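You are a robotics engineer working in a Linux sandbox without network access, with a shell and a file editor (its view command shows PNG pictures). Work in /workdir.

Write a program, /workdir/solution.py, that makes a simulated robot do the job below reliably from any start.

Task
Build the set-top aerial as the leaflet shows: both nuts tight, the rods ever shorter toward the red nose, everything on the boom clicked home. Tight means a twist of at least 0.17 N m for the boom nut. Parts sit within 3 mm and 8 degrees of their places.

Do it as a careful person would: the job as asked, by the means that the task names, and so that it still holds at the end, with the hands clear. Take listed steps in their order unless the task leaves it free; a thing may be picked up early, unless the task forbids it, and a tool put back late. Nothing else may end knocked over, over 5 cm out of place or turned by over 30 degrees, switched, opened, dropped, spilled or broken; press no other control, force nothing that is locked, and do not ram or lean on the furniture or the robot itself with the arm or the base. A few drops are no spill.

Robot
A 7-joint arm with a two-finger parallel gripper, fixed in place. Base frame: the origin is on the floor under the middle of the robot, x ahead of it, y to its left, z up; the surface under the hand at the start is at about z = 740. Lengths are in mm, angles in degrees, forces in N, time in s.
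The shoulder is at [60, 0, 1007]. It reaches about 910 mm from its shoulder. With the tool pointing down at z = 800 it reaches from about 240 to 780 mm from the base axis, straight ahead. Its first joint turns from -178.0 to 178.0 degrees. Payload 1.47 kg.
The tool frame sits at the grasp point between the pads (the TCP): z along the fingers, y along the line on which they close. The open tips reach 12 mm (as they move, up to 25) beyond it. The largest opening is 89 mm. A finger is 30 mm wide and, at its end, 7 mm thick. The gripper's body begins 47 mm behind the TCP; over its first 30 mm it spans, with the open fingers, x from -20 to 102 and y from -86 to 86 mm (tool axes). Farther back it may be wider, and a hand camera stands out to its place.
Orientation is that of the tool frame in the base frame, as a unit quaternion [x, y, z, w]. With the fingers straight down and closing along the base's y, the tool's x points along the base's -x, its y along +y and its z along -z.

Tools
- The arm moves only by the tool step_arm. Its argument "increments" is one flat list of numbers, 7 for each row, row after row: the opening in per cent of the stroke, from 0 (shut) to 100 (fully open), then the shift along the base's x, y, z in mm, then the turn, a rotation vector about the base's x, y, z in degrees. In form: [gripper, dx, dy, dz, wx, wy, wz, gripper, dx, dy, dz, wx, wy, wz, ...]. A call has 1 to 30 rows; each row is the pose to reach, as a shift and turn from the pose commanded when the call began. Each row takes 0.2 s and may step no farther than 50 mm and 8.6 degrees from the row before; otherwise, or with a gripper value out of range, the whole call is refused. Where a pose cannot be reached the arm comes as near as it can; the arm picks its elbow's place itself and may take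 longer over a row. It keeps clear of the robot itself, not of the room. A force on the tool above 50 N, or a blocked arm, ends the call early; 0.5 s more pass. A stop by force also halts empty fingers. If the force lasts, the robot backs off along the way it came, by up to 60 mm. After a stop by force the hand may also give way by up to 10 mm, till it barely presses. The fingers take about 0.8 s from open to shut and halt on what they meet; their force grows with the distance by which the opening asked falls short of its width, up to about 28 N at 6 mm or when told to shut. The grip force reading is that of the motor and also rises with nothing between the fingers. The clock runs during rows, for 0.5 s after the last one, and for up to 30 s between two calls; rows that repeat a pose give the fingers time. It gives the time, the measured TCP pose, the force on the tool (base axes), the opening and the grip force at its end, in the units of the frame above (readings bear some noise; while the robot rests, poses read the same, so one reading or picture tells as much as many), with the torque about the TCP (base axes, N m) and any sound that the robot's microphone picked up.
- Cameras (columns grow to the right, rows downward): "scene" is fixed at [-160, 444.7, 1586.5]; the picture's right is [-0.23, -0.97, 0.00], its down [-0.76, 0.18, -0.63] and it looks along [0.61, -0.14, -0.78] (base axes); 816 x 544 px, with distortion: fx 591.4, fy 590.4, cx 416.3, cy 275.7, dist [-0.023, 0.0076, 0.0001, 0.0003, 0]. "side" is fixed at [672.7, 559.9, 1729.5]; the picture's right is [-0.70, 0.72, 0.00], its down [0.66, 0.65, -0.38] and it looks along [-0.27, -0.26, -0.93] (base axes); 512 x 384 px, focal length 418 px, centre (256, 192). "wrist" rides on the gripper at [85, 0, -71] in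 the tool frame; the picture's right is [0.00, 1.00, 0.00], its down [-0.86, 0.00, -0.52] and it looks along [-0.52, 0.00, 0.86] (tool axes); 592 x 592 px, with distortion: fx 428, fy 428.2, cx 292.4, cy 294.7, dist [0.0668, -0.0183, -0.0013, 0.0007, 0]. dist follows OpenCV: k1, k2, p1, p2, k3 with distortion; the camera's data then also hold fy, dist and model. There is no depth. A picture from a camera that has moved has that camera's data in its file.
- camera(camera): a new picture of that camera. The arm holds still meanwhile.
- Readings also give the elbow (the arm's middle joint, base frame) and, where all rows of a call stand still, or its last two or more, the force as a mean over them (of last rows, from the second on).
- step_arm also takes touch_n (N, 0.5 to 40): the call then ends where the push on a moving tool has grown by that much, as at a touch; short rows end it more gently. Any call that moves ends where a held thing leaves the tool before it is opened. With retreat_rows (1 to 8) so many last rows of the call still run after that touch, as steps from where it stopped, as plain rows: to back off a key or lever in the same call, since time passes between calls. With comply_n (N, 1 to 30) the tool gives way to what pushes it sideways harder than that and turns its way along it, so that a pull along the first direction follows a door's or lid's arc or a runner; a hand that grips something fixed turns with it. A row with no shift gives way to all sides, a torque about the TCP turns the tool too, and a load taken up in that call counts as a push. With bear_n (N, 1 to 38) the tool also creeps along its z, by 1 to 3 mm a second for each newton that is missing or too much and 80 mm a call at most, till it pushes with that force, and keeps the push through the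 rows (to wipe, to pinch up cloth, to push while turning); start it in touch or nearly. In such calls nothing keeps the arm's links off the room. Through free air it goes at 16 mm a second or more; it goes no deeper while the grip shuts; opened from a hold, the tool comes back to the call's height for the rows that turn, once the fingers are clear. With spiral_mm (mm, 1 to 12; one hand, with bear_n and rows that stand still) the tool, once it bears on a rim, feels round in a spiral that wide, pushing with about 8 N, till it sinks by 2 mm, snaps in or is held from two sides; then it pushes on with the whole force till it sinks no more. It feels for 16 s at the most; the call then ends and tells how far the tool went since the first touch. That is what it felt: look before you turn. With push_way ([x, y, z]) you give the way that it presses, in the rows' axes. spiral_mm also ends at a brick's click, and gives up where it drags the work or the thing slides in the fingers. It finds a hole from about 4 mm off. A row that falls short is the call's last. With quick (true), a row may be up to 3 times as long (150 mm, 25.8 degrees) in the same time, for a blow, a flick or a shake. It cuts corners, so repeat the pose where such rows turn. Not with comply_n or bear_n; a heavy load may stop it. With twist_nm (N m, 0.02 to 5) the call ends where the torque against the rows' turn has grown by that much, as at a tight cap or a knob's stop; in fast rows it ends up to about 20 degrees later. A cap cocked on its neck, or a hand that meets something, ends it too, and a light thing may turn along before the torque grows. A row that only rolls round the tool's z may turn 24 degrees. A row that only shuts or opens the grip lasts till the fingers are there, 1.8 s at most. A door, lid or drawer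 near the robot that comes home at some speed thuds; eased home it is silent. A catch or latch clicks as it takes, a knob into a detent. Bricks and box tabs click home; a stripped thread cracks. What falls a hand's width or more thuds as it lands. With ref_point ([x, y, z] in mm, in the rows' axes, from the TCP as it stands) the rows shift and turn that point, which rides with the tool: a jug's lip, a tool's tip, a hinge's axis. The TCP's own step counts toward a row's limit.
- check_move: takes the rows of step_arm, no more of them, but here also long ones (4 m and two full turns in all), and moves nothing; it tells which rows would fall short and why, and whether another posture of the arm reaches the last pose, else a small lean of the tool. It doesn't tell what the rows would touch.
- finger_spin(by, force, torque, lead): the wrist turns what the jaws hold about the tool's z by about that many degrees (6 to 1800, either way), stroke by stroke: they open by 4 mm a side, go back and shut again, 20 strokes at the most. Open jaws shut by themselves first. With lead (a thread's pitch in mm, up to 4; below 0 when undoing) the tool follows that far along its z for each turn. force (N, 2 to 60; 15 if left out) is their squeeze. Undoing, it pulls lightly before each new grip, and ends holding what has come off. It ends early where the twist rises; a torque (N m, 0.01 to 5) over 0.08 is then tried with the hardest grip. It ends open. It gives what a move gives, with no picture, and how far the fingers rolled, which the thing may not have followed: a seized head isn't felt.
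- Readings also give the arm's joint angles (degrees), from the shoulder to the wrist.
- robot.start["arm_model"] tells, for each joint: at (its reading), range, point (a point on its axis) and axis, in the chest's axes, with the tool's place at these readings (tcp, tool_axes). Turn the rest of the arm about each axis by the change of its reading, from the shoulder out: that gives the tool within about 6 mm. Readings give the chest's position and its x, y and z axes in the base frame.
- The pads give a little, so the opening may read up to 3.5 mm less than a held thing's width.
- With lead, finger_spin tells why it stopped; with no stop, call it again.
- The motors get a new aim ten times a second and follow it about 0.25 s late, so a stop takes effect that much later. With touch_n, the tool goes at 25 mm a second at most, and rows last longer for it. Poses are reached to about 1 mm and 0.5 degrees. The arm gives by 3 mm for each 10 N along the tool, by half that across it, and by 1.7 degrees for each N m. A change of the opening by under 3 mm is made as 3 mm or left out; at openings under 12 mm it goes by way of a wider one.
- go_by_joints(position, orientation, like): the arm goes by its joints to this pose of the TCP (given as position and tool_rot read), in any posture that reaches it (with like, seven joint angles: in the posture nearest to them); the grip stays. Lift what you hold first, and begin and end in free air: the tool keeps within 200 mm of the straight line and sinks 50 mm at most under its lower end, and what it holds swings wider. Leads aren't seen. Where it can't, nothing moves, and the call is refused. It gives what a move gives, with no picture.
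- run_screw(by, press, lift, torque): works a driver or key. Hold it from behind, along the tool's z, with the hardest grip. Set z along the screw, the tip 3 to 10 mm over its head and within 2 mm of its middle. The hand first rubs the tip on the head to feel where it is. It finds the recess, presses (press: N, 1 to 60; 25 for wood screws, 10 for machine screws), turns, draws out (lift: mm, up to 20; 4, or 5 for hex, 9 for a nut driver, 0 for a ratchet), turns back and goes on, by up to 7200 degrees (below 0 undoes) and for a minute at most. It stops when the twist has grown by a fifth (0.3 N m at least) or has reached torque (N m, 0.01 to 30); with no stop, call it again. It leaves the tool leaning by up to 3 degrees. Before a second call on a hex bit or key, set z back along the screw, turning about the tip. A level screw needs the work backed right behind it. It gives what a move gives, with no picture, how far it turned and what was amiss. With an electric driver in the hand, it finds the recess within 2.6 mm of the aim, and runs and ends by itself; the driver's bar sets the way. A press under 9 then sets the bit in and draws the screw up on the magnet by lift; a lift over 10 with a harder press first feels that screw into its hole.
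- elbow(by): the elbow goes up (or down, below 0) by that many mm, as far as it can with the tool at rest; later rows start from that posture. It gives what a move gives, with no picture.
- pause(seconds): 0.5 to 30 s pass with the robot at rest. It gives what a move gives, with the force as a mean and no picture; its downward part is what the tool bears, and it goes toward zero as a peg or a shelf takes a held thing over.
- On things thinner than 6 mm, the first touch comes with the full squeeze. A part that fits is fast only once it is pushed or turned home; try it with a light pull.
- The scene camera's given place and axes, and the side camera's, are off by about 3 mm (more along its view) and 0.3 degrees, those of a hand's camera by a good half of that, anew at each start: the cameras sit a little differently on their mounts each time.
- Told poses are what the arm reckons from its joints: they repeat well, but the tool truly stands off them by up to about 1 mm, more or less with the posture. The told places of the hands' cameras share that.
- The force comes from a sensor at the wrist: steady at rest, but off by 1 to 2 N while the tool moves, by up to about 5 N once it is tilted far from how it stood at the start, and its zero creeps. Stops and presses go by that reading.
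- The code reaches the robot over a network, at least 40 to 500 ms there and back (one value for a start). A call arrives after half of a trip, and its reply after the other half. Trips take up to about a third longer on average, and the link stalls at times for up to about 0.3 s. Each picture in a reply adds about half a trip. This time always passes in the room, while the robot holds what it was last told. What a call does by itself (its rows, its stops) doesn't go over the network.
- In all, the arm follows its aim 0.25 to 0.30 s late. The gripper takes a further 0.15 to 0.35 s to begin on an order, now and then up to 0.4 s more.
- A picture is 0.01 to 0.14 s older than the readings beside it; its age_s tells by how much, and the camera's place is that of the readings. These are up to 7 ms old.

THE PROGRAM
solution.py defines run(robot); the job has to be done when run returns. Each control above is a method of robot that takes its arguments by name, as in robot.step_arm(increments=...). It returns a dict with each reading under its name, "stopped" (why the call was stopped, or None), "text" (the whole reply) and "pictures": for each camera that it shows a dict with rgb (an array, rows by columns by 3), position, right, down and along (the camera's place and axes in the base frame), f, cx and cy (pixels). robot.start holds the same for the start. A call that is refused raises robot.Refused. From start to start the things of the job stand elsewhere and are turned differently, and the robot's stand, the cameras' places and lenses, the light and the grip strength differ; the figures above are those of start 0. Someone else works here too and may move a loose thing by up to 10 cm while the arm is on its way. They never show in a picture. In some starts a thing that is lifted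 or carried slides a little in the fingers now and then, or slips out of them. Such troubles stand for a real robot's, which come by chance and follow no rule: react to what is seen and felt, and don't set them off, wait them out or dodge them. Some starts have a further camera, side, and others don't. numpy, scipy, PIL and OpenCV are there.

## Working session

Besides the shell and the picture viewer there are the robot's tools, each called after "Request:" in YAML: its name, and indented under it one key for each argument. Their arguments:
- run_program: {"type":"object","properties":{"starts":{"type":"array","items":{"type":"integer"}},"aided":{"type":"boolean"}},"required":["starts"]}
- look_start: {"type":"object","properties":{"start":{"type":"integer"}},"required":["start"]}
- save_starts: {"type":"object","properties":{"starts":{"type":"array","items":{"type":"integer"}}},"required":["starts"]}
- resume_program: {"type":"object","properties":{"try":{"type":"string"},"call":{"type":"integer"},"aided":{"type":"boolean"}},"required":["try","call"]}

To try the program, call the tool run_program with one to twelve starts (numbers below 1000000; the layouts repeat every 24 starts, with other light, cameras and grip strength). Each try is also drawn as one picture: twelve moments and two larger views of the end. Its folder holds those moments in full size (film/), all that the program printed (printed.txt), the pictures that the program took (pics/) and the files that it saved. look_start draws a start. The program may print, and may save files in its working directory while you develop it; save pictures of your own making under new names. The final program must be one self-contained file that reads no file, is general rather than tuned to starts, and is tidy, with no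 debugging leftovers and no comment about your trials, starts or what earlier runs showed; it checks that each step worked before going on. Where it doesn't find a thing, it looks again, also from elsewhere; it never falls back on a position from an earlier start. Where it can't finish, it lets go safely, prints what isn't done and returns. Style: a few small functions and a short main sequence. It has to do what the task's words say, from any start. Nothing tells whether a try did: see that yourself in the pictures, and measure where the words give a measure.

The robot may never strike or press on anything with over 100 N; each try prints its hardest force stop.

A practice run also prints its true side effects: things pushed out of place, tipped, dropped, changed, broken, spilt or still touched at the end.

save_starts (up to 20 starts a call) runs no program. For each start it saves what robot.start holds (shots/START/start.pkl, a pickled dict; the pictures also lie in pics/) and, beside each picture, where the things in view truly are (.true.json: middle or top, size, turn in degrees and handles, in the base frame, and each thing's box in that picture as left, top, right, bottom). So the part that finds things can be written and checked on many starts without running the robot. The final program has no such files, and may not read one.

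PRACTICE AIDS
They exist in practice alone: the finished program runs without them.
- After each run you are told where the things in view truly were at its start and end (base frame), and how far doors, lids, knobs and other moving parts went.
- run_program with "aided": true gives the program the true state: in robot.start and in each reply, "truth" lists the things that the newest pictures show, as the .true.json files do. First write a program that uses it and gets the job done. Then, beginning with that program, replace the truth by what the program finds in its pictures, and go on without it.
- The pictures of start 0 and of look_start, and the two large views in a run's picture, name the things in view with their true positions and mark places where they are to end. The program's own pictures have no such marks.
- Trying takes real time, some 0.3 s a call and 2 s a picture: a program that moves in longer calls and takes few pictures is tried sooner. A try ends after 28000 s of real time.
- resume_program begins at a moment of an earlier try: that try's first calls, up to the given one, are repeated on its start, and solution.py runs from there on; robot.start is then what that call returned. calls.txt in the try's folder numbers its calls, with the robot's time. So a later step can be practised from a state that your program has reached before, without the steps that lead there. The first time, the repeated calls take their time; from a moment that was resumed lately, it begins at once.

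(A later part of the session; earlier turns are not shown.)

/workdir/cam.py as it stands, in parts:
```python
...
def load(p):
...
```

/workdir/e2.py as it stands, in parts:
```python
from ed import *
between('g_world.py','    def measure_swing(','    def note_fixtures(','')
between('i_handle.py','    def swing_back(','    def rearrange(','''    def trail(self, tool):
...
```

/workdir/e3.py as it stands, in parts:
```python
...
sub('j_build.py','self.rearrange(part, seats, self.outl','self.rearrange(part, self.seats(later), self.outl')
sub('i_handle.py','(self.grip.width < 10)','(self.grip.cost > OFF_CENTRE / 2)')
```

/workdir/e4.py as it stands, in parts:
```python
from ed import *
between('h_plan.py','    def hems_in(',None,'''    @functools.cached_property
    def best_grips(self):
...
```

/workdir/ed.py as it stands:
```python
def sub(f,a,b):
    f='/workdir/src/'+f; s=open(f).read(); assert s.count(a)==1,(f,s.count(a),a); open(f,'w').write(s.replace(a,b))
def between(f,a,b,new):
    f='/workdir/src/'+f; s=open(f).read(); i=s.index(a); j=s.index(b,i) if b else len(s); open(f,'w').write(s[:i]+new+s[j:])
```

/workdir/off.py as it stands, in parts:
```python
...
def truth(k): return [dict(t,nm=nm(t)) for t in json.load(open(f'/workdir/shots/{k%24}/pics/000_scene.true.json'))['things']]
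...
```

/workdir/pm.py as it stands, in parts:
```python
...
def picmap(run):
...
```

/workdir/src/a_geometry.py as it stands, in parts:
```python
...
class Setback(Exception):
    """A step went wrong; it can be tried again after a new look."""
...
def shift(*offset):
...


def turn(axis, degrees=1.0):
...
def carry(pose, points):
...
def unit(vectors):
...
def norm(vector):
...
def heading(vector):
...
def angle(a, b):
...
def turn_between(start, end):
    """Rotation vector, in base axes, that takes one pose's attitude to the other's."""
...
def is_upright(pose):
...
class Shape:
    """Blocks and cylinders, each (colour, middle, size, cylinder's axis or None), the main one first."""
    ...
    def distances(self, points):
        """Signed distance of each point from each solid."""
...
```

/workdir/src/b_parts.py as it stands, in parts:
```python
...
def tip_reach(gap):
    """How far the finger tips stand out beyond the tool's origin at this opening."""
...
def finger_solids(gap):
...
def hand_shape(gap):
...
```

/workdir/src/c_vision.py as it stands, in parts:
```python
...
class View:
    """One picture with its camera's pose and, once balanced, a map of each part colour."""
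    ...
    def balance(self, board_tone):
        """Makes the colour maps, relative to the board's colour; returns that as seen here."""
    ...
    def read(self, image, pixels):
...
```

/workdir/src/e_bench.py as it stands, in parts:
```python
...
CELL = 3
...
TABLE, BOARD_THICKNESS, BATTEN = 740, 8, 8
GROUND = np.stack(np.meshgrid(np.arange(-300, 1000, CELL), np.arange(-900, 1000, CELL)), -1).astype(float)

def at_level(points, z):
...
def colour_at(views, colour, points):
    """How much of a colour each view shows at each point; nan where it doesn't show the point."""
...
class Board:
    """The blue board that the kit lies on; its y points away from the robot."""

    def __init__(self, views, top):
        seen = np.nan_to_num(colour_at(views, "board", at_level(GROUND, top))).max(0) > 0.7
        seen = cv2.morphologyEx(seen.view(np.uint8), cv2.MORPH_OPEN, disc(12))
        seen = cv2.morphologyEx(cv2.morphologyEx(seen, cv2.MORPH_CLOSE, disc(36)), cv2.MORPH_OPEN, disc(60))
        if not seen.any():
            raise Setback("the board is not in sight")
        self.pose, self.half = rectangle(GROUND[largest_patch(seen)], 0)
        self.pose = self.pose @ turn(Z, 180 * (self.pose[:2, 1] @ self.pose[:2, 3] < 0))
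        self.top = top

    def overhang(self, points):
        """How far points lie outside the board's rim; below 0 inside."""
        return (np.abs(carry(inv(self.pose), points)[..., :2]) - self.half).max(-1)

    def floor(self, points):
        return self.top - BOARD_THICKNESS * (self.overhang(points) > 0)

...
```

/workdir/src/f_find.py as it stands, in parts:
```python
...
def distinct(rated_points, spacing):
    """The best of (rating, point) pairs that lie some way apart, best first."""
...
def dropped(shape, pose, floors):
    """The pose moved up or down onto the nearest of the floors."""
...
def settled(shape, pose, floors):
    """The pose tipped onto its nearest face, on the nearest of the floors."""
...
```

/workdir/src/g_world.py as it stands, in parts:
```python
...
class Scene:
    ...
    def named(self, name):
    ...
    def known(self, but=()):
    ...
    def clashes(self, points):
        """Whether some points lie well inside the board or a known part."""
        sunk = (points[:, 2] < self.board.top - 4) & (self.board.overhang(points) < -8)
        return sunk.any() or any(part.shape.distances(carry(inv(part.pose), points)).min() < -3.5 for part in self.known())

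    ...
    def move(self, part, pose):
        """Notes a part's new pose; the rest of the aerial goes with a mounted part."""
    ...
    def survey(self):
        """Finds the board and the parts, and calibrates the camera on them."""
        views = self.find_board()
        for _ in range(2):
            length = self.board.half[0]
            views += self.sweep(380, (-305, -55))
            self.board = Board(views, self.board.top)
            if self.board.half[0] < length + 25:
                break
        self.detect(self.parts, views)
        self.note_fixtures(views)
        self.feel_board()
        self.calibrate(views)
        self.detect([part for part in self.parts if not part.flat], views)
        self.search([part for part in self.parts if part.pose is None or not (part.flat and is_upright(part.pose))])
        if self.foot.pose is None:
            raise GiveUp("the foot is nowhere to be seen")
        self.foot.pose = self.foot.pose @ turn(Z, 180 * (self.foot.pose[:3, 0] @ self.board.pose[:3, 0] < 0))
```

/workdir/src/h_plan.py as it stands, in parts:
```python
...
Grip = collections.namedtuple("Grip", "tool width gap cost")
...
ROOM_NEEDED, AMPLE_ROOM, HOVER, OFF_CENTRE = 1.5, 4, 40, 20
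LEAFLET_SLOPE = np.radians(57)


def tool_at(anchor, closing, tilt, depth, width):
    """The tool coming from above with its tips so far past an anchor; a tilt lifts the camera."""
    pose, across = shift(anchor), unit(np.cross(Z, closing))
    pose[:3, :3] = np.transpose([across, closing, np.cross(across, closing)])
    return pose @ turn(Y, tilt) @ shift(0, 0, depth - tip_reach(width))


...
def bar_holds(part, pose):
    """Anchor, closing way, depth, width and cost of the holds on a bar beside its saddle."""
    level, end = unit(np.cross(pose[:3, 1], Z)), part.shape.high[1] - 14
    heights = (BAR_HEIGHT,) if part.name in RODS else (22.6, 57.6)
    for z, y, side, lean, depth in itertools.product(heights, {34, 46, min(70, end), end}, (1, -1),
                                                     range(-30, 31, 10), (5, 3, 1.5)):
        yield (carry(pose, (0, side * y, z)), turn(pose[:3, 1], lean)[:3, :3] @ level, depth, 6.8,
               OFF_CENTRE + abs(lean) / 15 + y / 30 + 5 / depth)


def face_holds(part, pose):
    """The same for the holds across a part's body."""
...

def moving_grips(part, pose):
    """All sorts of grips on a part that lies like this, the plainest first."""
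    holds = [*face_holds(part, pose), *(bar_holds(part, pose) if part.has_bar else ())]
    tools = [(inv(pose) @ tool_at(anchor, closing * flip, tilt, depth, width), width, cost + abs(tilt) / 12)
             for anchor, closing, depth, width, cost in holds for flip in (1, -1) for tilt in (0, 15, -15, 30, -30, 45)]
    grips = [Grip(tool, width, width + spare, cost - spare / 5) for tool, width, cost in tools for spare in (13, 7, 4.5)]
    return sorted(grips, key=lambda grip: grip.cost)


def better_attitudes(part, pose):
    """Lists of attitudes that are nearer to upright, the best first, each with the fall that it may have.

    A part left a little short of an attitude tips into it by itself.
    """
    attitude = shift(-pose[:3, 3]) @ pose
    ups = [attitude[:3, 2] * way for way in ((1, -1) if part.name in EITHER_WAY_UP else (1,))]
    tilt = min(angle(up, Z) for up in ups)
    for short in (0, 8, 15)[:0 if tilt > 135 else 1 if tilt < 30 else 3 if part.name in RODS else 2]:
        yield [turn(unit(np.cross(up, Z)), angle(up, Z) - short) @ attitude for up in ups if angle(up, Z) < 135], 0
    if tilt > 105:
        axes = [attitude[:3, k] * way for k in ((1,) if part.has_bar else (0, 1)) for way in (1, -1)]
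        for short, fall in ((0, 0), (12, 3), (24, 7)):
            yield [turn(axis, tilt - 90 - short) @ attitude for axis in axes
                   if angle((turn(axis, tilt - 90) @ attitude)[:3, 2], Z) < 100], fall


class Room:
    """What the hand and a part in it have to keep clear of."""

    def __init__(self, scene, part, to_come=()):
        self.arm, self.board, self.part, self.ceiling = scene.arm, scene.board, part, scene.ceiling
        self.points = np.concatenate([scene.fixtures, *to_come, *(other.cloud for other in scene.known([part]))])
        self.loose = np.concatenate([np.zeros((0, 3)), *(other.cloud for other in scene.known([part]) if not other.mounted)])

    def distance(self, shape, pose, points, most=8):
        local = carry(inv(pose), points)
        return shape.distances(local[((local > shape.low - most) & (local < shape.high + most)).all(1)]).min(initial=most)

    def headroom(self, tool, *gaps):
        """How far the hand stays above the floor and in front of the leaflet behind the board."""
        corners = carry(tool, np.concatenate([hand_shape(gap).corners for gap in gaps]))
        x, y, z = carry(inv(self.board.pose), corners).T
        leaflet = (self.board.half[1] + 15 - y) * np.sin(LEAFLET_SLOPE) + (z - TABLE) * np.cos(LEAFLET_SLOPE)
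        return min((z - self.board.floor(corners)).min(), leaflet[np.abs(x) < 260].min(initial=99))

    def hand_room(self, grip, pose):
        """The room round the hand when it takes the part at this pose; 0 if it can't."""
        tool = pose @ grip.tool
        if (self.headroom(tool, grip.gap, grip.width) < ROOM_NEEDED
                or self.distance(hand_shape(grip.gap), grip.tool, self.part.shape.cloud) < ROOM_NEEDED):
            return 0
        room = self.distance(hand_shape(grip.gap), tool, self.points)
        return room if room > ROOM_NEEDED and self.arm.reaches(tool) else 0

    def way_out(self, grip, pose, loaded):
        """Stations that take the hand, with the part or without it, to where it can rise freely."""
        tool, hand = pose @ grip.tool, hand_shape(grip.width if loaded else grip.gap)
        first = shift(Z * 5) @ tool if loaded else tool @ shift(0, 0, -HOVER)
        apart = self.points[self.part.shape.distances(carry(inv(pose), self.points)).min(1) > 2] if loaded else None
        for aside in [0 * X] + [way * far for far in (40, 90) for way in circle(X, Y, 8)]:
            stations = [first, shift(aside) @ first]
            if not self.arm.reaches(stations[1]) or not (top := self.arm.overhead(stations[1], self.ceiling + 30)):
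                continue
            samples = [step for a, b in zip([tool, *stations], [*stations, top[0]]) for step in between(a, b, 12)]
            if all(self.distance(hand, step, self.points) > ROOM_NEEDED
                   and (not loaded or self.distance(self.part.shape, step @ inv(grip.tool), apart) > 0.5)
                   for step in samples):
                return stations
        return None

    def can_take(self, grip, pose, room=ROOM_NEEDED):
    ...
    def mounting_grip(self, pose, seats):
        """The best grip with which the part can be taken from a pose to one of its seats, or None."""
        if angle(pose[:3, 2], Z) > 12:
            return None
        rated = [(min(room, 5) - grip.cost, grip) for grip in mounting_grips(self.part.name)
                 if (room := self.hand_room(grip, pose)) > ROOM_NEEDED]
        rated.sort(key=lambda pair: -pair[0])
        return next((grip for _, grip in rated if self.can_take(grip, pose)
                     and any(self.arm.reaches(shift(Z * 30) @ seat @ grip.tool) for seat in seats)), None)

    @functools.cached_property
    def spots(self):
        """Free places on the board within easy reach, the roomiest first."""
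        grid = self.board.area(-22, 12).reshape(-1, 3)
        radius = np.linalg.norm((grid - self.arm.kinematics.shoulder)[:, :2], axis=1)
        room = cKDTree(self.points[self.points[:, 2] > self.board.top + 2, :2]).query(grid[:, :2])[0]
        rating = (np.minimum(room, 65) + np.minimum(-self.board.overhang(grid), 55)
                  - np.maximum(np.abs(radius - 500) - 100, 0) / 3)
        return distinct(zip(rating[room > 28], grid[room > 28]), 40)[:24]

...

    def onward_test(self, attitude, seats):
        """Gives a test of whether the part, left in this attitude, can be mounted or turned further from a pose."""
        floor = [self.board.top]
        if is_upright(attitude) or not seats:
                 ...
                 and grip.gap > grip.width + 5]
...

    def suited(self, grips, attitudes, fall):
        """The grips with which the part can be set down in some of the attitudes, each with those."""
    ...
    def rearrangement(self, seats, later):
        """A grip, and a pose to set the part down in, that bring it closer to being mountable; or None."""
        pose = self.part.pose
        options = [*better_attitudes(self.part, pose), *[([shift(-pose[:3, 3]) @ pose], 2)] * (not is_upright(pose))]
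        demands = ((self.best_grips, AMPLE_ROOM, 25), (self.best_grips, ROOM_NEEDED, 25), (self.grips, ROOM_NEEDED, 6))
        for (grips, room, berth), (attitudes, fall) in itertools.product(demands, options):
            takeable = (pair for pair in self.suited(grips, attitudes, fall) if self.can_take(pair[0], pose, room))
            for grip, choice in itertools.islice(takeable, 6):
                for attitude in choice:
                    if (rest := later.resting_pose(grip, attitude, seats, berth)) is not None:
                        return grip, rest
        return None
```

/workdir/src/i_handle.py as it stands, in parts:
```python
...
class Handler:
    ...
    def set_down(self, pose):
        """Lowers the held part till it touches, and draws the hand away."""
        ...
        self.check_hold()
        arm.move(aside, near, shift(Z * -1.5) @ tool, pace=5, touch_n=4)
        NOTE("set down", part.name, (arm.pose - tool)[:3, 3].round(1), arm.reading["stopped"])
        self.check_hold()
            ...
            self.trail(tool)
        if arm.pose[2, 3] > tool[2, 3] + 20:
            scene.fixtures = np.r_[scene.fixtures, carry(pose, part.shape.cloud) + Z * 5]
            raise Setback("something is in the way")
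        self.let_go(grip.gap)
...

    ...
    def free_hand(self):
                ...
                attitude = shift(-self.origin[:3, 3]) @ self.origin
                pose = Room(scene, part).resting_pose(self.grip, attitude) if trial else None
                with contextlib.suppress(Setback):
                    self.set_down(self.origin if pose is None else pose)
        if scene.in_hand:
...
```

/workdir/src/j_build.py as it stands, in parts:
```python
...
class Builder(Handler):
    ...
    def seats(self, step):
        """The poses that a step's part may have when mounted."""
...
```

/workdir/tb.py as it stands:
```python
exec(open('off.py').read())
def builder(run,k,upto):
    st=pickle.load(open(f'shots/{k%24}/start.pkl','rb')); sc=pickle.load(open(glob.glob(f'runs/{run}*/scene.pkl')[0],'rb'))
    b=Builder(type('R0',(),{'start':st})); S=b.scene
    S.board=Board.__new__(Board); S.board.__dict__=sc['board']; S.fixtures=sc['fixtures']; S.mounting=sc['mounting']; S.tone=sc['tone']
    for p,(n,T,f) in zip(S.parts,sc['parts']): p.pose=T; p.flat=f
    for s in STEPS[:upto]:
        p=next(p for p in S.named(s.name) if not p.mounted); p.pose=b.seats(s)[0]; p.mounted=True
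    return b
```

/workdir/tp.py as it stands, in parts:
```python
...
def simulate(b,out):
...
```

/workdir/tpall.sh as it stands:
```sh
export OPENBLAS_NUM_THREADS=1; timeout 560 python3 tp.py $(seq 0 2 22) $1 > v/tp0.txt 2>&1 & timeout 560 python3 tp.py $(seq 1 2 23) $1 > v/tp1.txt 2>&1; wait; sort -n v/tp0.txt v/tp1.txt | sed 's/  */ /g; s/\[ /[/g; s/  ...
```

View /workdir/v/p.png

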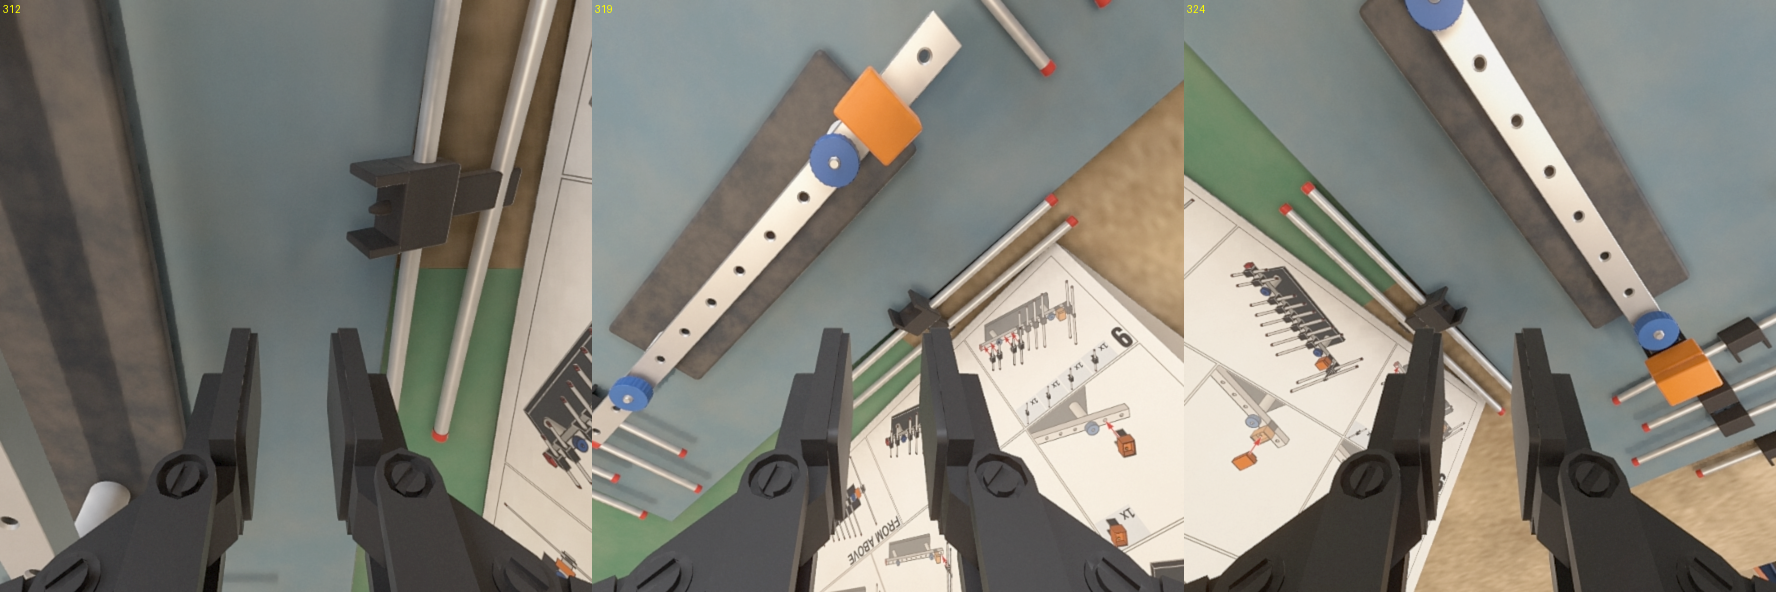

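```bash
cd /workdir && sed -n '584,592p;615,621p;641,649p' runs/018_start84/calls.txt | tr '\n' ';'; cat > t8.py <<'E'
exec(open('tb.py').read())
np.set_printoptions(precision=0,suppress=True,linewidth=200)
b=builder('018_start84',84,13); S=b.scene; arm=b.arm; p=S.named('rod 160')[0]
print(arm.kinematics.limits.T)
for c in (581,612,638):
    from pm import picmap
    f=picmap('runs/018_start84')[c]; v=View(load(f),Shape(finger_solids(14))); print(c,v.tool[:3,3],arm.kinematics.solve(v.tool))
for yaw in (0,180):
    p.pose=S.board.pose@shift(-303,-105,757)@turn(Z,yaw)@turn(Y,90)@shift(-p.shape.core)
    g,pose=Room(S,p).rearrangement(b.seats(STEPS[13]),Room(S,p))
    print(yaw,g.tool[:3,3],carry(inv(S.board.pose),pose[:3,3]))
    arm.load=carry(inv(g.tool),p.shape.corners); sw=np.linalg.norm(arm.load,axis=1).max()
    for T in (p.pose@g.tool,pose@g.tool):
        for h in (0,S.ceiling,S.ceiling+sw/2,S.ceiling+sw):
            o=arm.overhead(T,h); print('  ',round(h),o and (o[0][:3,3],o[1],(o[0][:3,2]*100)))
E
OPENBLAS_NUM_THREADS=1 python3 t8.py
```

```text
584 1380.3 s step_arm;585 1381.2 s step_arm;586 1382.8 s step_arm;587 1384.7 s step_arm;588 1389.3 s step_arm;589 1390.4 s step_arm;590 1391.8 s step_arm;591 1396.2 s step_arm;592 1397.1 s elbow;615 1446.1 s step_arm;616 1446.9 s step_arm;617 1448.6 s step_arm;618 1450.4 s step_arm;619 1454.5 s step_arm;620 1455.9 s step_arm;621 1460.6 s step_arm;641 1506.7 s step_arm;642 1507.6 s step_arm;643 1509.2 s step_arm;644 1510.9 s step_arm;645 1515.5 s step_arm;646 1517.0 s step_arm;647 1521.6 s step_arm;648 1526.2 s step_arm;649 1530.1 s step_arm;[[-175. -116. -175.   -3. -175.  -95. -175.]
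 [ 175.  118.  175.  181.  175.  178.  175.]]
581 [ 51. 582. 815.] [  96.   44.    0.   78.  -13.   74. -124.]
612 [ 50. 582. 816.] [  96.   44.    0.   78.  -13.   75. -124.]
638 [ 51. 582. 816.] [  96.   44.    0.   78.  -14.   75. -124.]
0 [-21.  34.  25.] [-307. -107.  750.]
   0 (array([120., 609., 778.]), array([ 81.,  35.,   0., 104.,  31.,  32.,  11.]), array([-24.,  24., -94.]))
   882 (array([120., 609., 912.]), array([ 80.,  22.,   0., 101.,  22.,  47.,  21.]), array([-24.,  24., -94.]))
   941 (array([120., 609., 970.]), array([79., 19.,  0., 96., 20., 55., 24.]), array([-24.,  24., -94.]))
   999 (array([ 120.,  609., 1029.]), array([79., 17.,  0., 89., 19., 63., 27.]), array([-24.,  24., -94.]))
   0 (array([ 83., 628., 780.]), array([105.,  73.,   0.,  43., -46.,  96.,  38.]), array([ 79., -21., -57.]))
   882 (array([ 83., 628., 936.]), array([106.,  62.,   0.,  40., -48., 107.,  28.]), array([ 79., -21., -57.]))
   941 (array([ 82., 612., 994.]), array([106.,  54.,   0.,  44., -48., 110.,  26.]), array([ 79., -21., -57.]))
   999 (array([  81.,  597., 1053.]), array([107.,  50.,   0.,  43., -49., 114.,  22.]), array([ 79., -21., -57.]))
180 [-20.  34.  29.] [-305. -106.  749.]
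   0 (array([ 58., 575., 777.]), array([  97.,   54.,    0.,   68.,  -18.,   83., -121.]), array([ 35., -35., -87.]))
   882 (array([ 58., 575., 919.]), array([  98.,   46.,    0.,   58.,  -18.,  100., -126.]), array([ 35., -35., -87.]))
   941 (array([ 58., 575., 977.]), array([  98.,   48.,    0.,   46.,  -19.,  110., -129.]), array([ 35., -35., -87.]))
   1000 (array([  58.,  559., 1036.]), array([  99.,   46.,    0.,   39.,  -20.,  118., -132.]), array([ 35., -35., -87.]))
   0 (array([ 82., 629., 781.]), array([104.,  70.,   0.,  48., -44.,  93.,  39.]), array([ 76., -20., -62.]))
   882 (array([ 82., 629., 932.]), array([105.,  59.,   0.,  43., -45., 104.,  29.]), array([ 76., -20., -62.]))
   941 (array([ 82., 621., 990.]), array([105.,  56.,   0.,  40., -46., 109.,  25.]), array([ 76., -20., -62.]))
   1000 (array([  81.,  597., 1049.]), array([106.,  48.,   0.,  45., -47., 112.,  23.]), array([ 76., -20., -62.]))
```

```bash
cd /workdir && cat > e5.py <<'E'
from ed import *
between('e_bench.py','    def __init__(self, views, top):','    def overhang(','''    half = np.array([360.0, 163.0])

    def __init__(self, views, top):
        amounts = colour_at(views, "board", at_level(GROUND, top))
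        blue = (np.nansum(amounts - 0.4, 0) / (np.isfinite(amounts).sum(0) + 0.5)).astype(np.float32)
        rough = max(self.match(blue, yaw) for yaw in range(0, 180, 3))[1]
        rating, yaw, cell = max(self.match(blue, rough + change) for change in np.arange(-2, 2.1, 0.25))
        NOTE("board", round(rating), yaw)
        if rating < 150:
            raise Setback("the board is not in sight")
        self.pose, self.top = shift(*GROUND.reshape(-1, 2)[cell], 0) @ turn(Z, yaw), top
        self.pose = self.pose @ turn(Z, 180 * (self.pose[:2, 1] @ self.pose[:2, 3] < 0))

    def match(self, blue, yaw):
        """Where on a map of blueness the board's outline, turned so, fits best: rating, turn and cell."""
        offsets = np.stack(np.meshgrid(*[np.arange(-414, 415, CELL)] * 2), -1) @ turn(Z, yaw)[:2, :2]
        outside = (np.abs(offsets) - self.half).max(-1)
        template = np.where(np.abs(outside) < 15, -np.clip(outside / CELL, -1, 1), 0.05 * (outside < 0))
        rating = cv2.filter2D(blue, -1, template.astype(np.float32), borderType=cv2.BORDER_CONSTANT)
        return rating.max(), yaw, rating.argmax()

''')
sub('e_bench.py','''    def floor(self, points):''','''    def before_leaflet(self, points):
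        """How far points stay in front of the leaflet, which leans back from behind the board."""
        x, y, z = carry(inv(self.pose), points).T
        ahead = (self.half[1] + 20 - y) * np.sin(LEAFLET_SLOPE) + (z - TABLE) * np.cos(LEAFLET_SLOPE)
        return ahead[np.abs(x) < 260].min(initial=99)

    def floor(self, points):''')
sub('e_bench.py','GROUND = ','LEAFLET_SLOPE = np.radians(57)\nGROUND = ')
sub('h_plan.py','LEAFLET_SLOPE = np.radians(57)\n','')
between('h_plan.py','        x, y, z = carry(inv(self.board.pose), corners).T','    def hand_room(','''        return min((corners[:, 2] - self.board.floor(corners)).min(), self.board.before_leaflet(corners))

''')
sub('g_world.py','''        return sunk.any() or any(part.shape.distances(carry(inv(part.pose), points)).min() < -3.5 for part in self.known())''',
'''        return (sunk.any() or self.board.before_leaflet(points.mean(0)[None]) < -8
                or any(part.shape.distances(carry(inv(part.pose), points)).min() < -3.5 for part in self.known()))''')
sub('g_world.py','inside the board or a known part','inside the board, the leaflet or a known part')
sub('g_world.py','''            length = self.board.half[0]
''','''            middle = self.board.pose[:3, 3]
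''')
sub('g_world.py','if self.board.half[0] < length + 25:','if norm(self.board.pose[:3, 3] - middle) < 50:')
# planner
sub('h_plan.py','''def tool_at(anchor, closing, tilt, depth, width):
    """The tool coming from above with its tips so far past an anchor; a tilt lifts the camera."""''','''def tool_at(anchor, closing, tilt, depth, width, aside=0):
    """The tool coming from above with its tips so far past an anchor; a tilt lifts the camera."""''')
sub('h_plan.py','shift(0, 0, depth - tip_reach(width))','shift(aside, 0, depth - tip_reach(width))')
between('h_plan.py','def moving_grips(','class Room:','''def moving_grips(part, pose):
    """All sorts of grips on a part that lies like this, the plainest first.

    Tilted fingers take a bar with their low corners.
    """
    holds = [*face_holds(part, pose), *(bar_holds(part, pose) if part.has_bar else ())]
    tools = [(inv(pose) @ tool_at(anchor, closing * flip, tilt, depth, width, 9 * np.sign(tilt) * (cost > OFF_CENTRE)),
              width, cost + abs(tilt) / 12)
             for anchor, closing, depth, width, cost in holds for flip in (1, -1) for tilt in (0, 15, -15, 30, -30, 45)]
    grips = [Grip(tool, width, width + spare, cost - spare / 5) for tool, width, cost in tools for spare in (13, 7, 4.5)]
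    return sorted(grips, key=lambda grip: grip.cost)


def unlike(pairs, count):
    """The first few pairs whose grips differ by more than their depth and opening."""
    kept = []
    for pair in pairs:
        if all(norm((pair[0].tool - other)[:3, 3]) > 5 or norm(turn_between(pair[0].tool, other)) > 5 for other in kept):
            kept.append(pair[0].tool)
            yield pair
            if len(kept) == count:
                return


def better_attitudes(part, pose):
    """Lists of attitudes nearer to upright, the best first, each with how far the hand may dip under the part.

    A part left a little short of an attitude tips into it by itself. The hand can dip beside the board.
    """
    attitude = shift(-pose[:3, 3]) @ pose
    ups = [attitude[:3, 2] * way for way in ((1, -1) if part.name in EITHER_WAY_UP else (1,))]
    tilt = min(angle(up, Z) for up in ups)
    shorts = (0, 8, 15)[:0 if tilt > 135 else 1 if tilt < 30 else 3 if part.name in RODS else 2]
    for dip, short in itertools.product((0, BOARD_THICKNESS), shorts):
        yield [turn(unit(np.cross(up, Z)), angle(up, Z) - short) @ attitude for up in ups if angle(up, Z) < 135], dip
    if tilt > 135:
        axes = [attitude[:3, k] * way for k in ((1,) if part.has_bar else (0, 1)) for way in (1, -1)]
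        for dip, short in itertools.product((0, BOARD_THICKNESS), (0, 12, 24)):
            yield [turn(axis, tilt - 90 - short) @ attitude for axis in axes
                   if angle((turn(axis, tilt - 90) @ attitude)[:3, 2], Z) < 100], dip


''')
sub('h_plan.py','''        apart = self.points[self.part.shape.distances(carry(inv(pose), self.points)).min(1) > 2] if loaded else None
''','''        apart = self.points[self.part.shape.distances(carry(inv(pose), self.points)).min(1) > 2] if loaded else None
        points = self.points if loaded else np.r_[self.points, carry(pose, self.part.shape.cloud)]
''')
sub('h_plan.py','if all(self.distance(hand, step, self.points) > ROOM_NEEDED','if all(self.distance(hand, step, points) > ROOM_NEEDED')
between('h_plan.py','        return distinct(zip(rating[room > 28]','    def onward_test(','''        rim = self.board.overhang(grid) > -26
        return [spot for chosen, count in ((room > 28, 20), (rim & (room > 28), 12))
                for spot in distinct(zip(rating[chosen], grid[chosen]), 40)[:count]]

    def dip(self, grip, attitude):
        """How far under the part, in this attitude, the hand needs room."""
        hand = np.r_[hand_shape(grip.gap).corners, hand_shape(grip.width).corners]
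        return (carry(attitude, self.part.shape.cloud)[:, 2].min() + ROOM_NEEDED + 0.5
                - carry(attitude @ grip.tool, hand)[:, 2].min())

''')
between('h_plan.py','    def onward_test(','    @functools.cached_property\n    def grips(','''    def suited(self, grips, attitudes, dip):
        """The grips with which the part can be set down in some of the attitudes, each with those."""
        pairs = ((grip, [attitude for attitude in attitudes if self.dip(grip, attitude) <= dip]) for grip in grips)
        return (pair for pair in pairs if pair[1])

    def onward_test(self, attitude, seats):
        """Gives a test of whether the part, left in this attitude, can be mounted or turned further from a pose."""
        shape, floor = self.part.shape, [self.board.top]
        if is_upright(attitude) or not seats:
            return lambda pose: not seats or self.mounting_grip(settled(shape, pose, floor), seats)
        lying = settled(shape, attitude, floor)
        grips = [grip for grip in moving_grips(self.part, lying) if grip.gap > grip.width + 5 and self.dip(grip, lying) <= 0]
        pairs = next(filter(None, (list(unlike(self.suited(grips, *option), 8))
                                   for option in better_attitudes(self.part, lying))), [])
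        return lambda pose: any(self.can_take(grip, settled(shape, pose, floor), AMPLE_ROOM + 2) for grip, _ in pairs)

    def resting_pose(self, grip, attitude, seats=(), berth=8):
        """Where the part, held like this, can be set down in an attitude and be taken on from; or None."""
        shape, things = self.part.shape, self.points[self.points[:, 2] > self.board.top + 2]
        laid = shift(*-carry(attitude, shape.core)[:2], -carry(attitude, shape.cloud)[:, 2].min()) @ attitude
        leads_on = functools.cache(lambda: self.onward_test(attitude, seats))
        for spot, yaw in itertools.product(self.spots, sorted(range(-180, 180, 30), key=abs)):
            pose = shift(spot) @ turn(Z, heading(self.board.pose[:, 1]) - heading(laid[:3, 1]) + yaw) @ laid
            if (self.headroom(pose @ grip.tool, grip.gap, grip.width) > ROOM_NEEDED
                    and self.distance(shape, pose, things) > 4 and self.distance(shape, pose, self.loose, berth + 1) > berth
                    and self.arm.reaches(shift(Z * 220) @ pose @ grip.tool)
                    and self.can_take(grip, pose, min(AMPLE_ROOM, berth / 4)) and leads_on()(pose)):
                return pose
        return None

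''')
sub('h_plan.py','''*[([shift(-pose[:3, 3]) @ pose], 2)] * (not is_upright(pose))]''','''*unturned * (not is_upright(pose))]''')
sub('h_plan.py','''        options = [*better''','''        unturned = [([shift(-pose[:3, 3]) @ pose], dip) for dip in (0, BOARD_THICKNESS)]
        options = [*better''')
sub('h_plan.py','(attitudes, fall) in itertools.product(demands','(attitudes, dip) in itertools.product(demands')
sub('h_plan.py','self.suited(grips, attitudes, fall) if','self.suited(grips, attitudes, dip) if')
sub('h_plan.py','for grip, choice in itertools.islice(takeable, 6):','for grip, choice in unlike(takeable, 12 if dip else 6):')
sub('i_handle.py','''        arm.move(aside, near, shift(Z * -1.5) @ tool, pace=5, touch_n=4)
''','''        touched = arm.move(aside, near, pace=5, touch_n=4) or arm.move(shift(Z * -11) @ tool, pace=3, touch_n=4)
''')
sub('i_handle.py','''        if arm.pose[2, 3] > tool[2, 3] + 20:
            scene.fixtures = np.r_[scene.fixtures, carry(pose, part.shape.cloud) + Z * 5]
            raise Setback("something is in the way")''','''        if not touched or arm.pose[2, 3] > tool[2, 3] + 20:
            scene.fixtures = np.r_[scene.fixtures, carry(pose, part.shape.cloud) + Z * 5]
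            raise Setback("it does not rest on the board there")''')
E
python3 e5.py
cat > t9.py <<'E'
exec(open('off.py').read())
def NOTE(*a): print(*a,end=' | ')
for run in sorted(glob.glob('runs/018*')+glob.glob('runs/016*')):
    k=int(run.split('start')[1]); T=truth(k)
    slots={'rod 260':258,'rod 240':-222,'rod 220':334,'rod 200':-298,'rod 180':220,'rod 160':-336,'rod 140':-260,'rod 120':296}
    U=unit(np.array([1.,-1,0])); V=unit(np.array([1.,1,0]))
    c=np.median([np.array(t['centre'])-U*slots[t['nm']]-V*17 for t in T if t['nm'] in slots],0)
    sc=pickle.load(open(run+'/scene.pkl','rb'))
    fs=sorted(glob.glob(run+'/pics/*wrist.png'),key=lambda f:int(f.split('/')[-1].split('_')[0]))[:10]
    vs=[View(load(f),Shape(finger_solids(89))) for f in fs]
    for v in vs: v.balance(sc['tone'])
    print(k,end=' ')
    for n in (1,4,10):
        t=time.time()
        try: B=Board(vs[:n],748); print(carry(inv(B.pose),c)[:2].round(),end='; ')
        except Setback: print('none',end='; ')
    print(round(time.time()-t,1))
E
OPENBLAS_NUM_THREADS=1 python3 t9.py
```

```text
51 board 1367 134.75 | [0. 2.]; board 1942 134.75 | [-2.  0.]; board 2613 134.75 | [-2.  0.]; 1.3
56 board 864 135.25 | [-1.  3.]; board 1945 134.75 | [1. 1.]; board 2599 134.75 | [1. 1.]; 1.2
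58 board 985 135.25 | [8. 0.]; board 1805 135.25 | [-1.  0.]; board 2549 135.25 | [-1.  0.]; 1.3
59 board 1332 134.75 | [-2.  1.]; board 2218 134.75 | [-2.  1.]; board 2620 134.75 | [-2.  1.]; 1.2
59 board 1333 134.75 | [-2.  1.]; board 2215 134.75 | [ 0. -1.]; board 2630 134.75 | [-2.  1.]; 1.2
74 board 358 134.25 | [-3. -4.]; board 1777 135.25 | [-1. -1.]; board 2548 134.75 | [-1. -1.]; 1.3
75 board 441 133.5 | [ 2. -8.]; board 1648 135.25 | [ 4. -2.]; board 2519 135.25 | [ 4. -2.]; 1.2
77 board 691 134.5 | [4. 1.]; board 1893 134.5 | [0. 1.]; board 2611 134.75 | [0. 1.]; 1.2
80 board 475 135.5 | [ 3. -1.]; board 1635 135.5 | [1. 1.]; board 2345 135.5 | [1. 1.]; 1.2
82 board 1314 134.75 | [ 2. -2.]; board 2031 135.5 | [ 2. -2.]; board 2573 135.25 | [ 2. -2.]; 1.2
84 board 1394 134.5 | [0. 1.]; board 2140 134.75 | [2. 3.]; board 2668 134.75 | [0. 1.]; 1.2
89 board 846 135.25 | [15. -1.]; board 1985 135.25 | [4. 2.]; board 2572 135.25 | [4. 2.]; 1.3
```

```bash
cd /workdir && cat > t10.py <<'E'
from tp import *
exec(open('tb.py').read().split('\n',1)[1])
b=builder('018_start80',80,13); out=[]; t=time.time(); simulate(b,out); print(' | '.join(out),time.time()-t,flush=True)
for name,k in (('rod 220',10),('rod 120',15)):
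  for yaw in (0,70):
    b=builder('018_start75',75,k); p=b.scene.named(name)[0]
    p.pose=dropped(p.shape,b.scene.board.pose@shift(13,-97,755)@turn(Z,yaw+90)@turn(Y,180),[b.scene.board.top])
    STEPS_=STEPS[:]; del STEPS[k+1:]
    out=[]; t=time.time(); simulate(b,out); print(' | '.join(out),time.time()-t,flush=True); STEPS[:]=STEPS_
E
OPENBLAS_NUM_THREADS=1 timeout 550 python3 t10.py
```

```text
rod 160* 113>113 L31>31 @[ 215 -106] | rod 160* 90>15 L20>55 @[ 203 -109] 13.615356683731079
FAIL rod 220 tilt 180 at [ 13. -97. 756.] 477.5052695274353
```

```bash
cd /workdir && cat > t11.py <<'E'
exec(open('tb.py').read())
np.set_printoptions(precision=1,suppress=True,linewidth=200)
b=builder('018_start75',75,10); S=b.scene; p=S.named('rod 220')[0]
p.pose=dropped(p.shape,S.board.pose@shift(13,-97,755)@turn(Z,90)@turn(Y,180),[S.board.top])
room=Room(S,p); t=time.time(); print(len(room.grips),time.time()-t)
print([tuple(carry(inv(S.board.pose),s)[:2].round().astype(int).tolist()) for s in room.spots])
for att,dip in better_attitudes(p,p.pose):
    t=time.time(); su=list(room.suited(room.grips,att,dip)); t1=time.time()-t
    t=time.time(); tk=list(unlike((x for x in su if room.can_take(x[0],p.pose,4)),12)); t2=time.time()-t
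    print([round(angle(a[:3,2],Z)) for a in att],dip,len(su),len(tk),round(t1,1),round(t2,1),[(round(angle((p.pose@g.tool)[:3,2],-Z)),round(g.tool[1,3]),round(g.gap-g.width),round(room.dip(g,c[0]),1)) for g,c in tk[:8]],flush=True)
    for g,c in tk[:12:4]:
        t=time.time(); r=room.resting_pose(g,c[0],b.seats(STEPS[10]),25); print('   ',r is not None and carry(inv(S.board.pose),r[:3,3]),round(time.time()-t,1))
E
OPENBLAS_NUM_THREADS=1 timeout 550 python3 t11.py
```

```text
552 0.4764516353607178
[(18, -107), (282, -107), (54, -83), (-246, -107), (162, -59), (186, -119), (6, -59), (90, -59), (54, -131), (318, -131), (-222, -71), (246, -131), (-126, -59), (-222, -23), (318, -83), (258, -23), (258, -71), (-6, -143), (186, -23), (-270, -143), (-258, -143), (6, -143), (54, -143), (198, -143), (246, -143), (294, -143), (342, -143), (342, -95), (-42, -143), (-210, -143), (-102, -143), (342, -47)]
[90, 90] 0 0 0 0.0 0.0 []
[102, 102] 0 0 0 0.0 0.0 []
[114, 114] 0 0 0 0.0 0.0 []
[90, 90] 8 0 0 0.0 0.0 []
[102, 102] 8 0 0 0.0 0.0 []
[114, 114] 8 0 0 0.0 0.0 []
```

```bash
cd /workdir && cat > t11.py <<'E'
exec(open('tb.py').read())
b=builder('018_start75',75,10); S=b.scene; p=S.named('rod 220')[0]
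p.pose=dropped(p.shape,S.board.pose@shift(13,-97,755)@turn(Z,90)@turn(Y,180),[S.board.top])
room=Room(S,p); A=shift(-p.pose[:3,3])@p.pose
for roll in (45,50,55,60,66,78,90):
    a=turn(A[:3,1],roll)@A
    for kind in (0,1):
        gs=[g for g in room.grips if (g.width<10)==kind]
        g=min(gs,key=lambda g:room.dip(g,a)); print(roll,'bar' if kind else 'face',round(room.dip(g,a),1),'lean',round(angle((A@g.tool)[:3,2],-Z)),round(angle((a@g.tool)[:3,2],-Z)),g.tool[:3,3].round(1),g.width,g.gap-g.width,end=' || ')
    print()
E
OPENBLAS_NUM_THREADS=1 timeout 550 python3 t11.py
```

```text
45 face 3.6 lean 0 45 [-0.  -0.  -7.6] 17.6 4.5 || 45 bar -0.4 lean 10 35 [  4.1 -34.   -5.4] 6.8 4.500000000000001 || 
50 face 5.6 lean 0 50 [-0.  -0.  -7.6] 17.6 4.5 || 50 bar 0.3 lean 10 40 [  4.1 -34.   -5.4] 6.8 4.500000000000001 || 
55 face 9.8 lean 0 55 [-0.  -0.  -7.6] 17.6 4.5 || 55 bar 1.0 lean 10 45 [  4.1 -34.   -5.4] 6.8 4.500000000000001 || 
60 face 16.8 lean 0 60 [-0.  -0.  -7.6] 17.6 4.5 || 60 bar 2.7 lean 10 50 [  4.1 -96.   -5.4] 6.8 4.500000000000001 || 
66 face 24.9 lean 0 66 [-0.  -0.  -7.6] 17.6 4.5 || 66 bar 8.1 lean 10 56 [ 4.1 46.  -5.4] 6.8 4.500000000000001 || 
78 face 40.4 lean 0 78 [-0.  -0.  -7.6] 17.6 4.5 || 78 bar 24.0 lean 10 68 [  4.1 -34.   -5.4] 6.8 4.500000000000001 || 
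90 face 54.2 lean 15 90 [ 0.   6.5 -6.7] 17.6 4.5 || 90 bar 38.9 lean 10 80 [  4.1 -34.   -5.4] 6.8 4.500000000000001 || 
```

```bash
cd /workdir && cat > e6.py <<'E'
from ed import *
sub('h_plan.py','range(-30, 31, 10), (5, 3, 1.5)):','(0, 10, -10, 15, -15, 20, -20, 30, -30), (5, 3, 1.5)):')
sub('h_plan.py','''        for dip, short in itertools.product((0, BOARD_THICKNESS), (0, 12, 24)):
''','''        for short, dip in itertools.product((0, 12, 24, 32), (0, BOARD_THICKNESS)):
''')
between('h_plan.py','    def onward_test(','    @functools.cached_property\n    def grips(','''    def turning_grips(self, attitude):
        """A few grips with which the part, left in this attitude, can be turned nearer to upright."""
        lying = settled(self.part.shape, attitude, [0])
        grips = [grip for grip in moving_grips(self.part, lying) if self.dip(grip, lying) <= 0]
        choices = (list(unlike(self.suited(grips, *option), 8)) for option in better_attitudes(self.part, lying))
        return [grip for grip, _ in next(filter(None, choices), [])]

    def resting_poses(self, grip, attitude, berth):
        """Where the part, held like this, can be set down in an attitude, so far from other loose parts."""
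        shape, things = self.part.shape, self.points[self.points[:, 2] > self.board.top + 2]
        laid = shift(*-carry(attitude, shape.core)[:2], -carry(attitude, shape.cloud)[:, 2].min()) @ attitude
        for spot, yaw in itertools.product(self.spots, sorted(range(-180, 180, 30), key=abs)):
            pose = shift(spot) @ turn(Z, heading(self.board.pose[:, 1]) - heading(laid[:3, 1]) + yaw) @ laid
            if (self.headroom(pose @ grip.tool, grip.gap, grip.width) > ROOM_NEEDED
                    and self.distance(shape, pose, things) > 4 and self.distance(shape, pose, self.loose, berth + 1) > berth
                    and self.arm.reaches(shift(Z * 220) @ pose @ grip.tool) and self.can_take(grip, pose, 3)):
                yield pose

    def stopover(self, grip, attitude, berth, seats):
        """A resting pose from which the part can be mounted, or else turned further; or None."""
        turning = functools.cache(lambda: self.turning_grips(attitude))
        for pose in itertools.islice(self.resting_poses(grip, attitude, berth), 60):
            lying = settled(self.part.shape, pose, [self.board.top])
            if (self.mounting_grip(lying, seats) if is_upright(lying)
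                    else any(self.can_take(other, lying, AMPLE_ROOM + 2) for other in turning())):
                return pose
        return None

''')
sub('h_plan.py','later.resting_pose(grip, attitude, seats, berth)','later.stopover(grip, attitude, berth, seats)')
sub('i_handle.py','''                pose = Room(scene, part).resting_pose(self.grip, attitude) if trial else None
                with contextlib.suppress(Setback):
                    self.set_down(self.origin if pose is None else pose)''','''                others = Room(scene, part).resting_poses(self.grip, attitude, 8)
                with contextlib.suppress(Setback):
                    self.set_down(next(others, self.origin) if trial else self.origin)''')
sub('h_plan.py','''        attitude = shift(-pose[:3, 3]) @ pose
    ups''','''        attitude = shift(-pose[:3, 3]) @ pose
    ups''') if False else None
E
python3 e6.py; sed -i 's/^    for dip, short in itertools.product((0, BOARD_THICKNESS), shorts):/    for dip, short in itertools.product((0, BOARD_THICKNESS), shorts):/' src/h_plan.py; OPENBLAS_NUM_THREADS=1 timeout 550 python3 t10.py
```

```text
rod 160* 113>113 L31>31 @[ 215 -106] | rod 160* 90>15 L20>55 @[ 204 -106] 20.243735790252686
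rod 220* 180>114 L15>51 @[ -20 -152] | rod 220* 90>8 L30>52 @[ 281 -105] 3.4941275119781494
```

```bash
cd /workdir && bash tpall.sh | sed 's/ @\[[^]]*\]//g'
```

```text
0 9s 240 L0>0 | BOOM | box 90>8 L15>67 | 180* 90>15 L20>55
1 32s BOOM | nut L15>15 | box 100>8 L15>77 | 240 L45>45 | reflector* L10>10 | 180 L45>45 | 160* 90>15 L20>55
2 35s 180 L0>0 | BOOM | 240 L45>45 | reflector* L10>10 | 220 L15>15 | 200 L15>15 | 160 L15>15 | 140 L15>15
3 23s 240 L0>0 | 180 L0>0 | BOOM | box 90>90 L15>15 | box 90>0 L30>60 | lid L15>15 | 220* 175>102 L20>53 | 220* 90>8 L30>52 | 160* 90>8 L30>52
4 33s BOOM | nut L15>15 | box 101>101 L11>11 | box 90>0 L30>60 | 240 L45>45 | reflector* L10>10 | 180 L45>45
5 37s BOOM | box 90>90 L0>0 | box 90>0 L30>60 | reflector* L10>10 | 240* 90>90 L20>20 | 240* 90>15 L20>55 | 180 L45>45 | 160* 71>0 L20>51
6 19s BOOM | 240 L45>45 | 180 90>90 L0>0 | 180* 90>15 L20>55
7 11s 180 L0>0 | BOOM | box 77>0 L15>62 | lid L30>30 | 240* 90>15 L20>55
8 33s nut L0>0 | 180 L0>0 | BOOM | boom:c2 | box 90>90 L30>30 | box 90>0 L30>60 | 240 L45>45 | 160* 114>114 L45>45 | 160* 90>15 L20>55
9 28s 180 L0>0 | BOOM | nut L15>15 | box 90>90 L0>0 | box 90>0 L30>60 | 240 L45>45 | 160 L15>15
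10 40s nut L0>0 | 180 L0>0 | BOOM | box 100>100 L10>10 | box 90>0 L30>60 | 240 L45>45 | 160* 90>15 L20>55 | 140 90>90 L0>0 | 140* 90>15 L20>55
11 12s box 90>8 L15>67 | 240 L0>0 | 180 L0>0 | BOOM | 160* 90>15 L20>55
12 28s 180 L0>0 | BOOM | nut L15>15 | 240 L45>45 | 220 115>115 L25>25 | 220* 90>15 L20>55 | 200* 90>8 L30>52 | 160* 90>15 L41>52
13 18s 180 L0>0 | BOOM | box 90>90 L0>0 | box 90>0 L30>60 | 240 L45>45
14 17s BOOM | boom:c2 | box 90>90 L0>0 | box 90>0 L30>60 | 240 L45>45 | 220* 90>8 L30>52 | 180* 90>15 L20>55
15 26s 180 L0>0 | BOOM | nut L15>15 | 240 L45>45 | 200* 90>15 L21>61 | 160* 90>15 L20>55 | 140* 90>15 L20>55
16 27s 240 L0>0 | BOOM | nut L0>0 | 220* 90>15 L20>55 | 180 L45>45
17 28s BOOM | boom:c2 | nut L15>15 | box 90>90 L15>15 | box 90>0 L30>60 | 240 L45>45 | reflector* L10>10 | 180 L45>45
18 27s 180 L0>0 | BOOM | box 109>109 L0>0 | box 90>0 L30>60 | 240 L45>45 | 200* 90>90 L15>15 | 200* 90>15 L20>55
19 42s nut L0>0 | BOOM | nut L15>15 | 240 L45>45 | reflector* L10>10 | 220* 90>15 L41>52 | 180 L45>45 | 160* 90>15 L20>55
20 27s 180 L0>0 | BOOM | nut L15>15 | box 102>0 L30>72 | 240 L45>45
21 18s nut L0>0 | 240 L0>0 | 180 L0>0 | BOOM | 160* 90>15 L20>55
22 13s 240 L0>0 | BOOM | box 101>101 L0>0 | box 90>0 L30>60 | 180* 90>15 L20>55 | 160 90>90 L15>15 | 160* 90>15 L20>55
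23 8s 240 L0>0 | BOOM | 180 L45>45
```

```bash
cd /workdir && python3 - <<'E'
from ed import *
sub('h_plan.py','''                or self.distance(hand_shape(grip.gap), grip.tool, self.part.shape.cloud) < ROOM_NEEDED):''','''                or self.distance(hand_shape(grip.gap), grip.tool, self.part.shape.cloud) < ROOM_NEEDED
                or self.distance(hand_shape(grip.width), grip.tool, self.part.shape.cloud) < -1):''')
E
cat > t10.py <<'E'
from tp import *
exec(open('tb.py').read().split('\n',1)[1])
import cProfile,pstats,signal
def h(*a): raise KeyboardInterrupt
signal.signal(signal.SIGALRM,h)
for name,k,yaw in (('rod 220',10,70),('rod 120',15,0),('rod 120',15,70)):
    b=builder('018_start75',75,k); p=b.scene.named(name)[0]
    p.pose=dropped(p.shape,b.scene.board.pose@shift(13,-117,755)@turn(Z,yaw+90)@turn(Y,180),[b.scene.board.top])
    STEPS_=STEPS[:]; del STEPS[k+1:]
    out=[]; t=time.time(); pr=cProfile.Profile(); signal.alarm(60)
    try: pr.runcall(simulate,b,out)
    except KeyboardInterrupt: pstats.Stats(pr).sort_stats('cumtime').print_stats(14)
    print(' | '.join(out),time.time()-t,flush=True); STEPS[:]=STEPS_
E
OPENBLAS_NUM_THREADS=1 timeout 550 python3 t10.py | cut -c1-150 | grep -v '^$' | head -50
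```

```text
         48788953 function calls (48788940 primitive calls) in 59.998 seconds
   Ordered by: cumulative time
   List reduced from 201 to 14 due to restriction <14>
   ncalls  tottime  percall  cumtime  percall filename:lineno(function)
        1    0.000    0.000   60.000   60.000 /workdir/tp.py:23(simulate)
        1    0.000    0.000   60.000   60.000 /workdir/src/j_build.py:211(build)
        1    0.000    0.000   59.996   59.996 /workdir/src/j_build.py:188(advance)
        1    0.000    0.000   59.985   59.985 /workdir/src/i_handle.py:105(rearrange)
        1    0.000    0.000   59.984   59.984 /workdir/src/h_plan.py:219(rearrangement)
        6    0.000    0.000   59.032    9.839 /workdir/src/h_plan.py:67(unlike)
        6    0.002    0.000   59.032    9.839 /workdir/src/h_plan.py:226(<genexpr>)
      510    0.007    0.000   58.245    0.114 /workdir/src/h_plan.py:140(can_take)
      624    0.270    0.000   56.121    0.090 /workdir/src/h_plan.py:123(way_out)
    22113    2.036    0.000   38.856    0.002 /workdir/src/d_arm.py:46(solve)
     6111    0.073    0.000   25.320    0.004 /workdir/src/d_arm.py:143(overhead)
   126771    5.584    0.000   23.957    0.000 /workdir/src/d_arm.py:34(forward)
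     7079    0.014    0.000   14.016    0.002 /workdir/src/d_arm.py:129(reaches)
   117727    2.888    0.000   10.443    0.000 /workdir/src/a_geometry.py:70(turn_between)
 60.001776933670044
rod 120* 180>122 L10>48 @[  45 -143] | rod 120* 90>8 L30>52 @[-308 -109] 2.98435640335083
rod 120* 180>122 L10>48 @[-349 -132] | rod 120* 90>8 L33>54 @[-308 -107] 3.202672004699707
```

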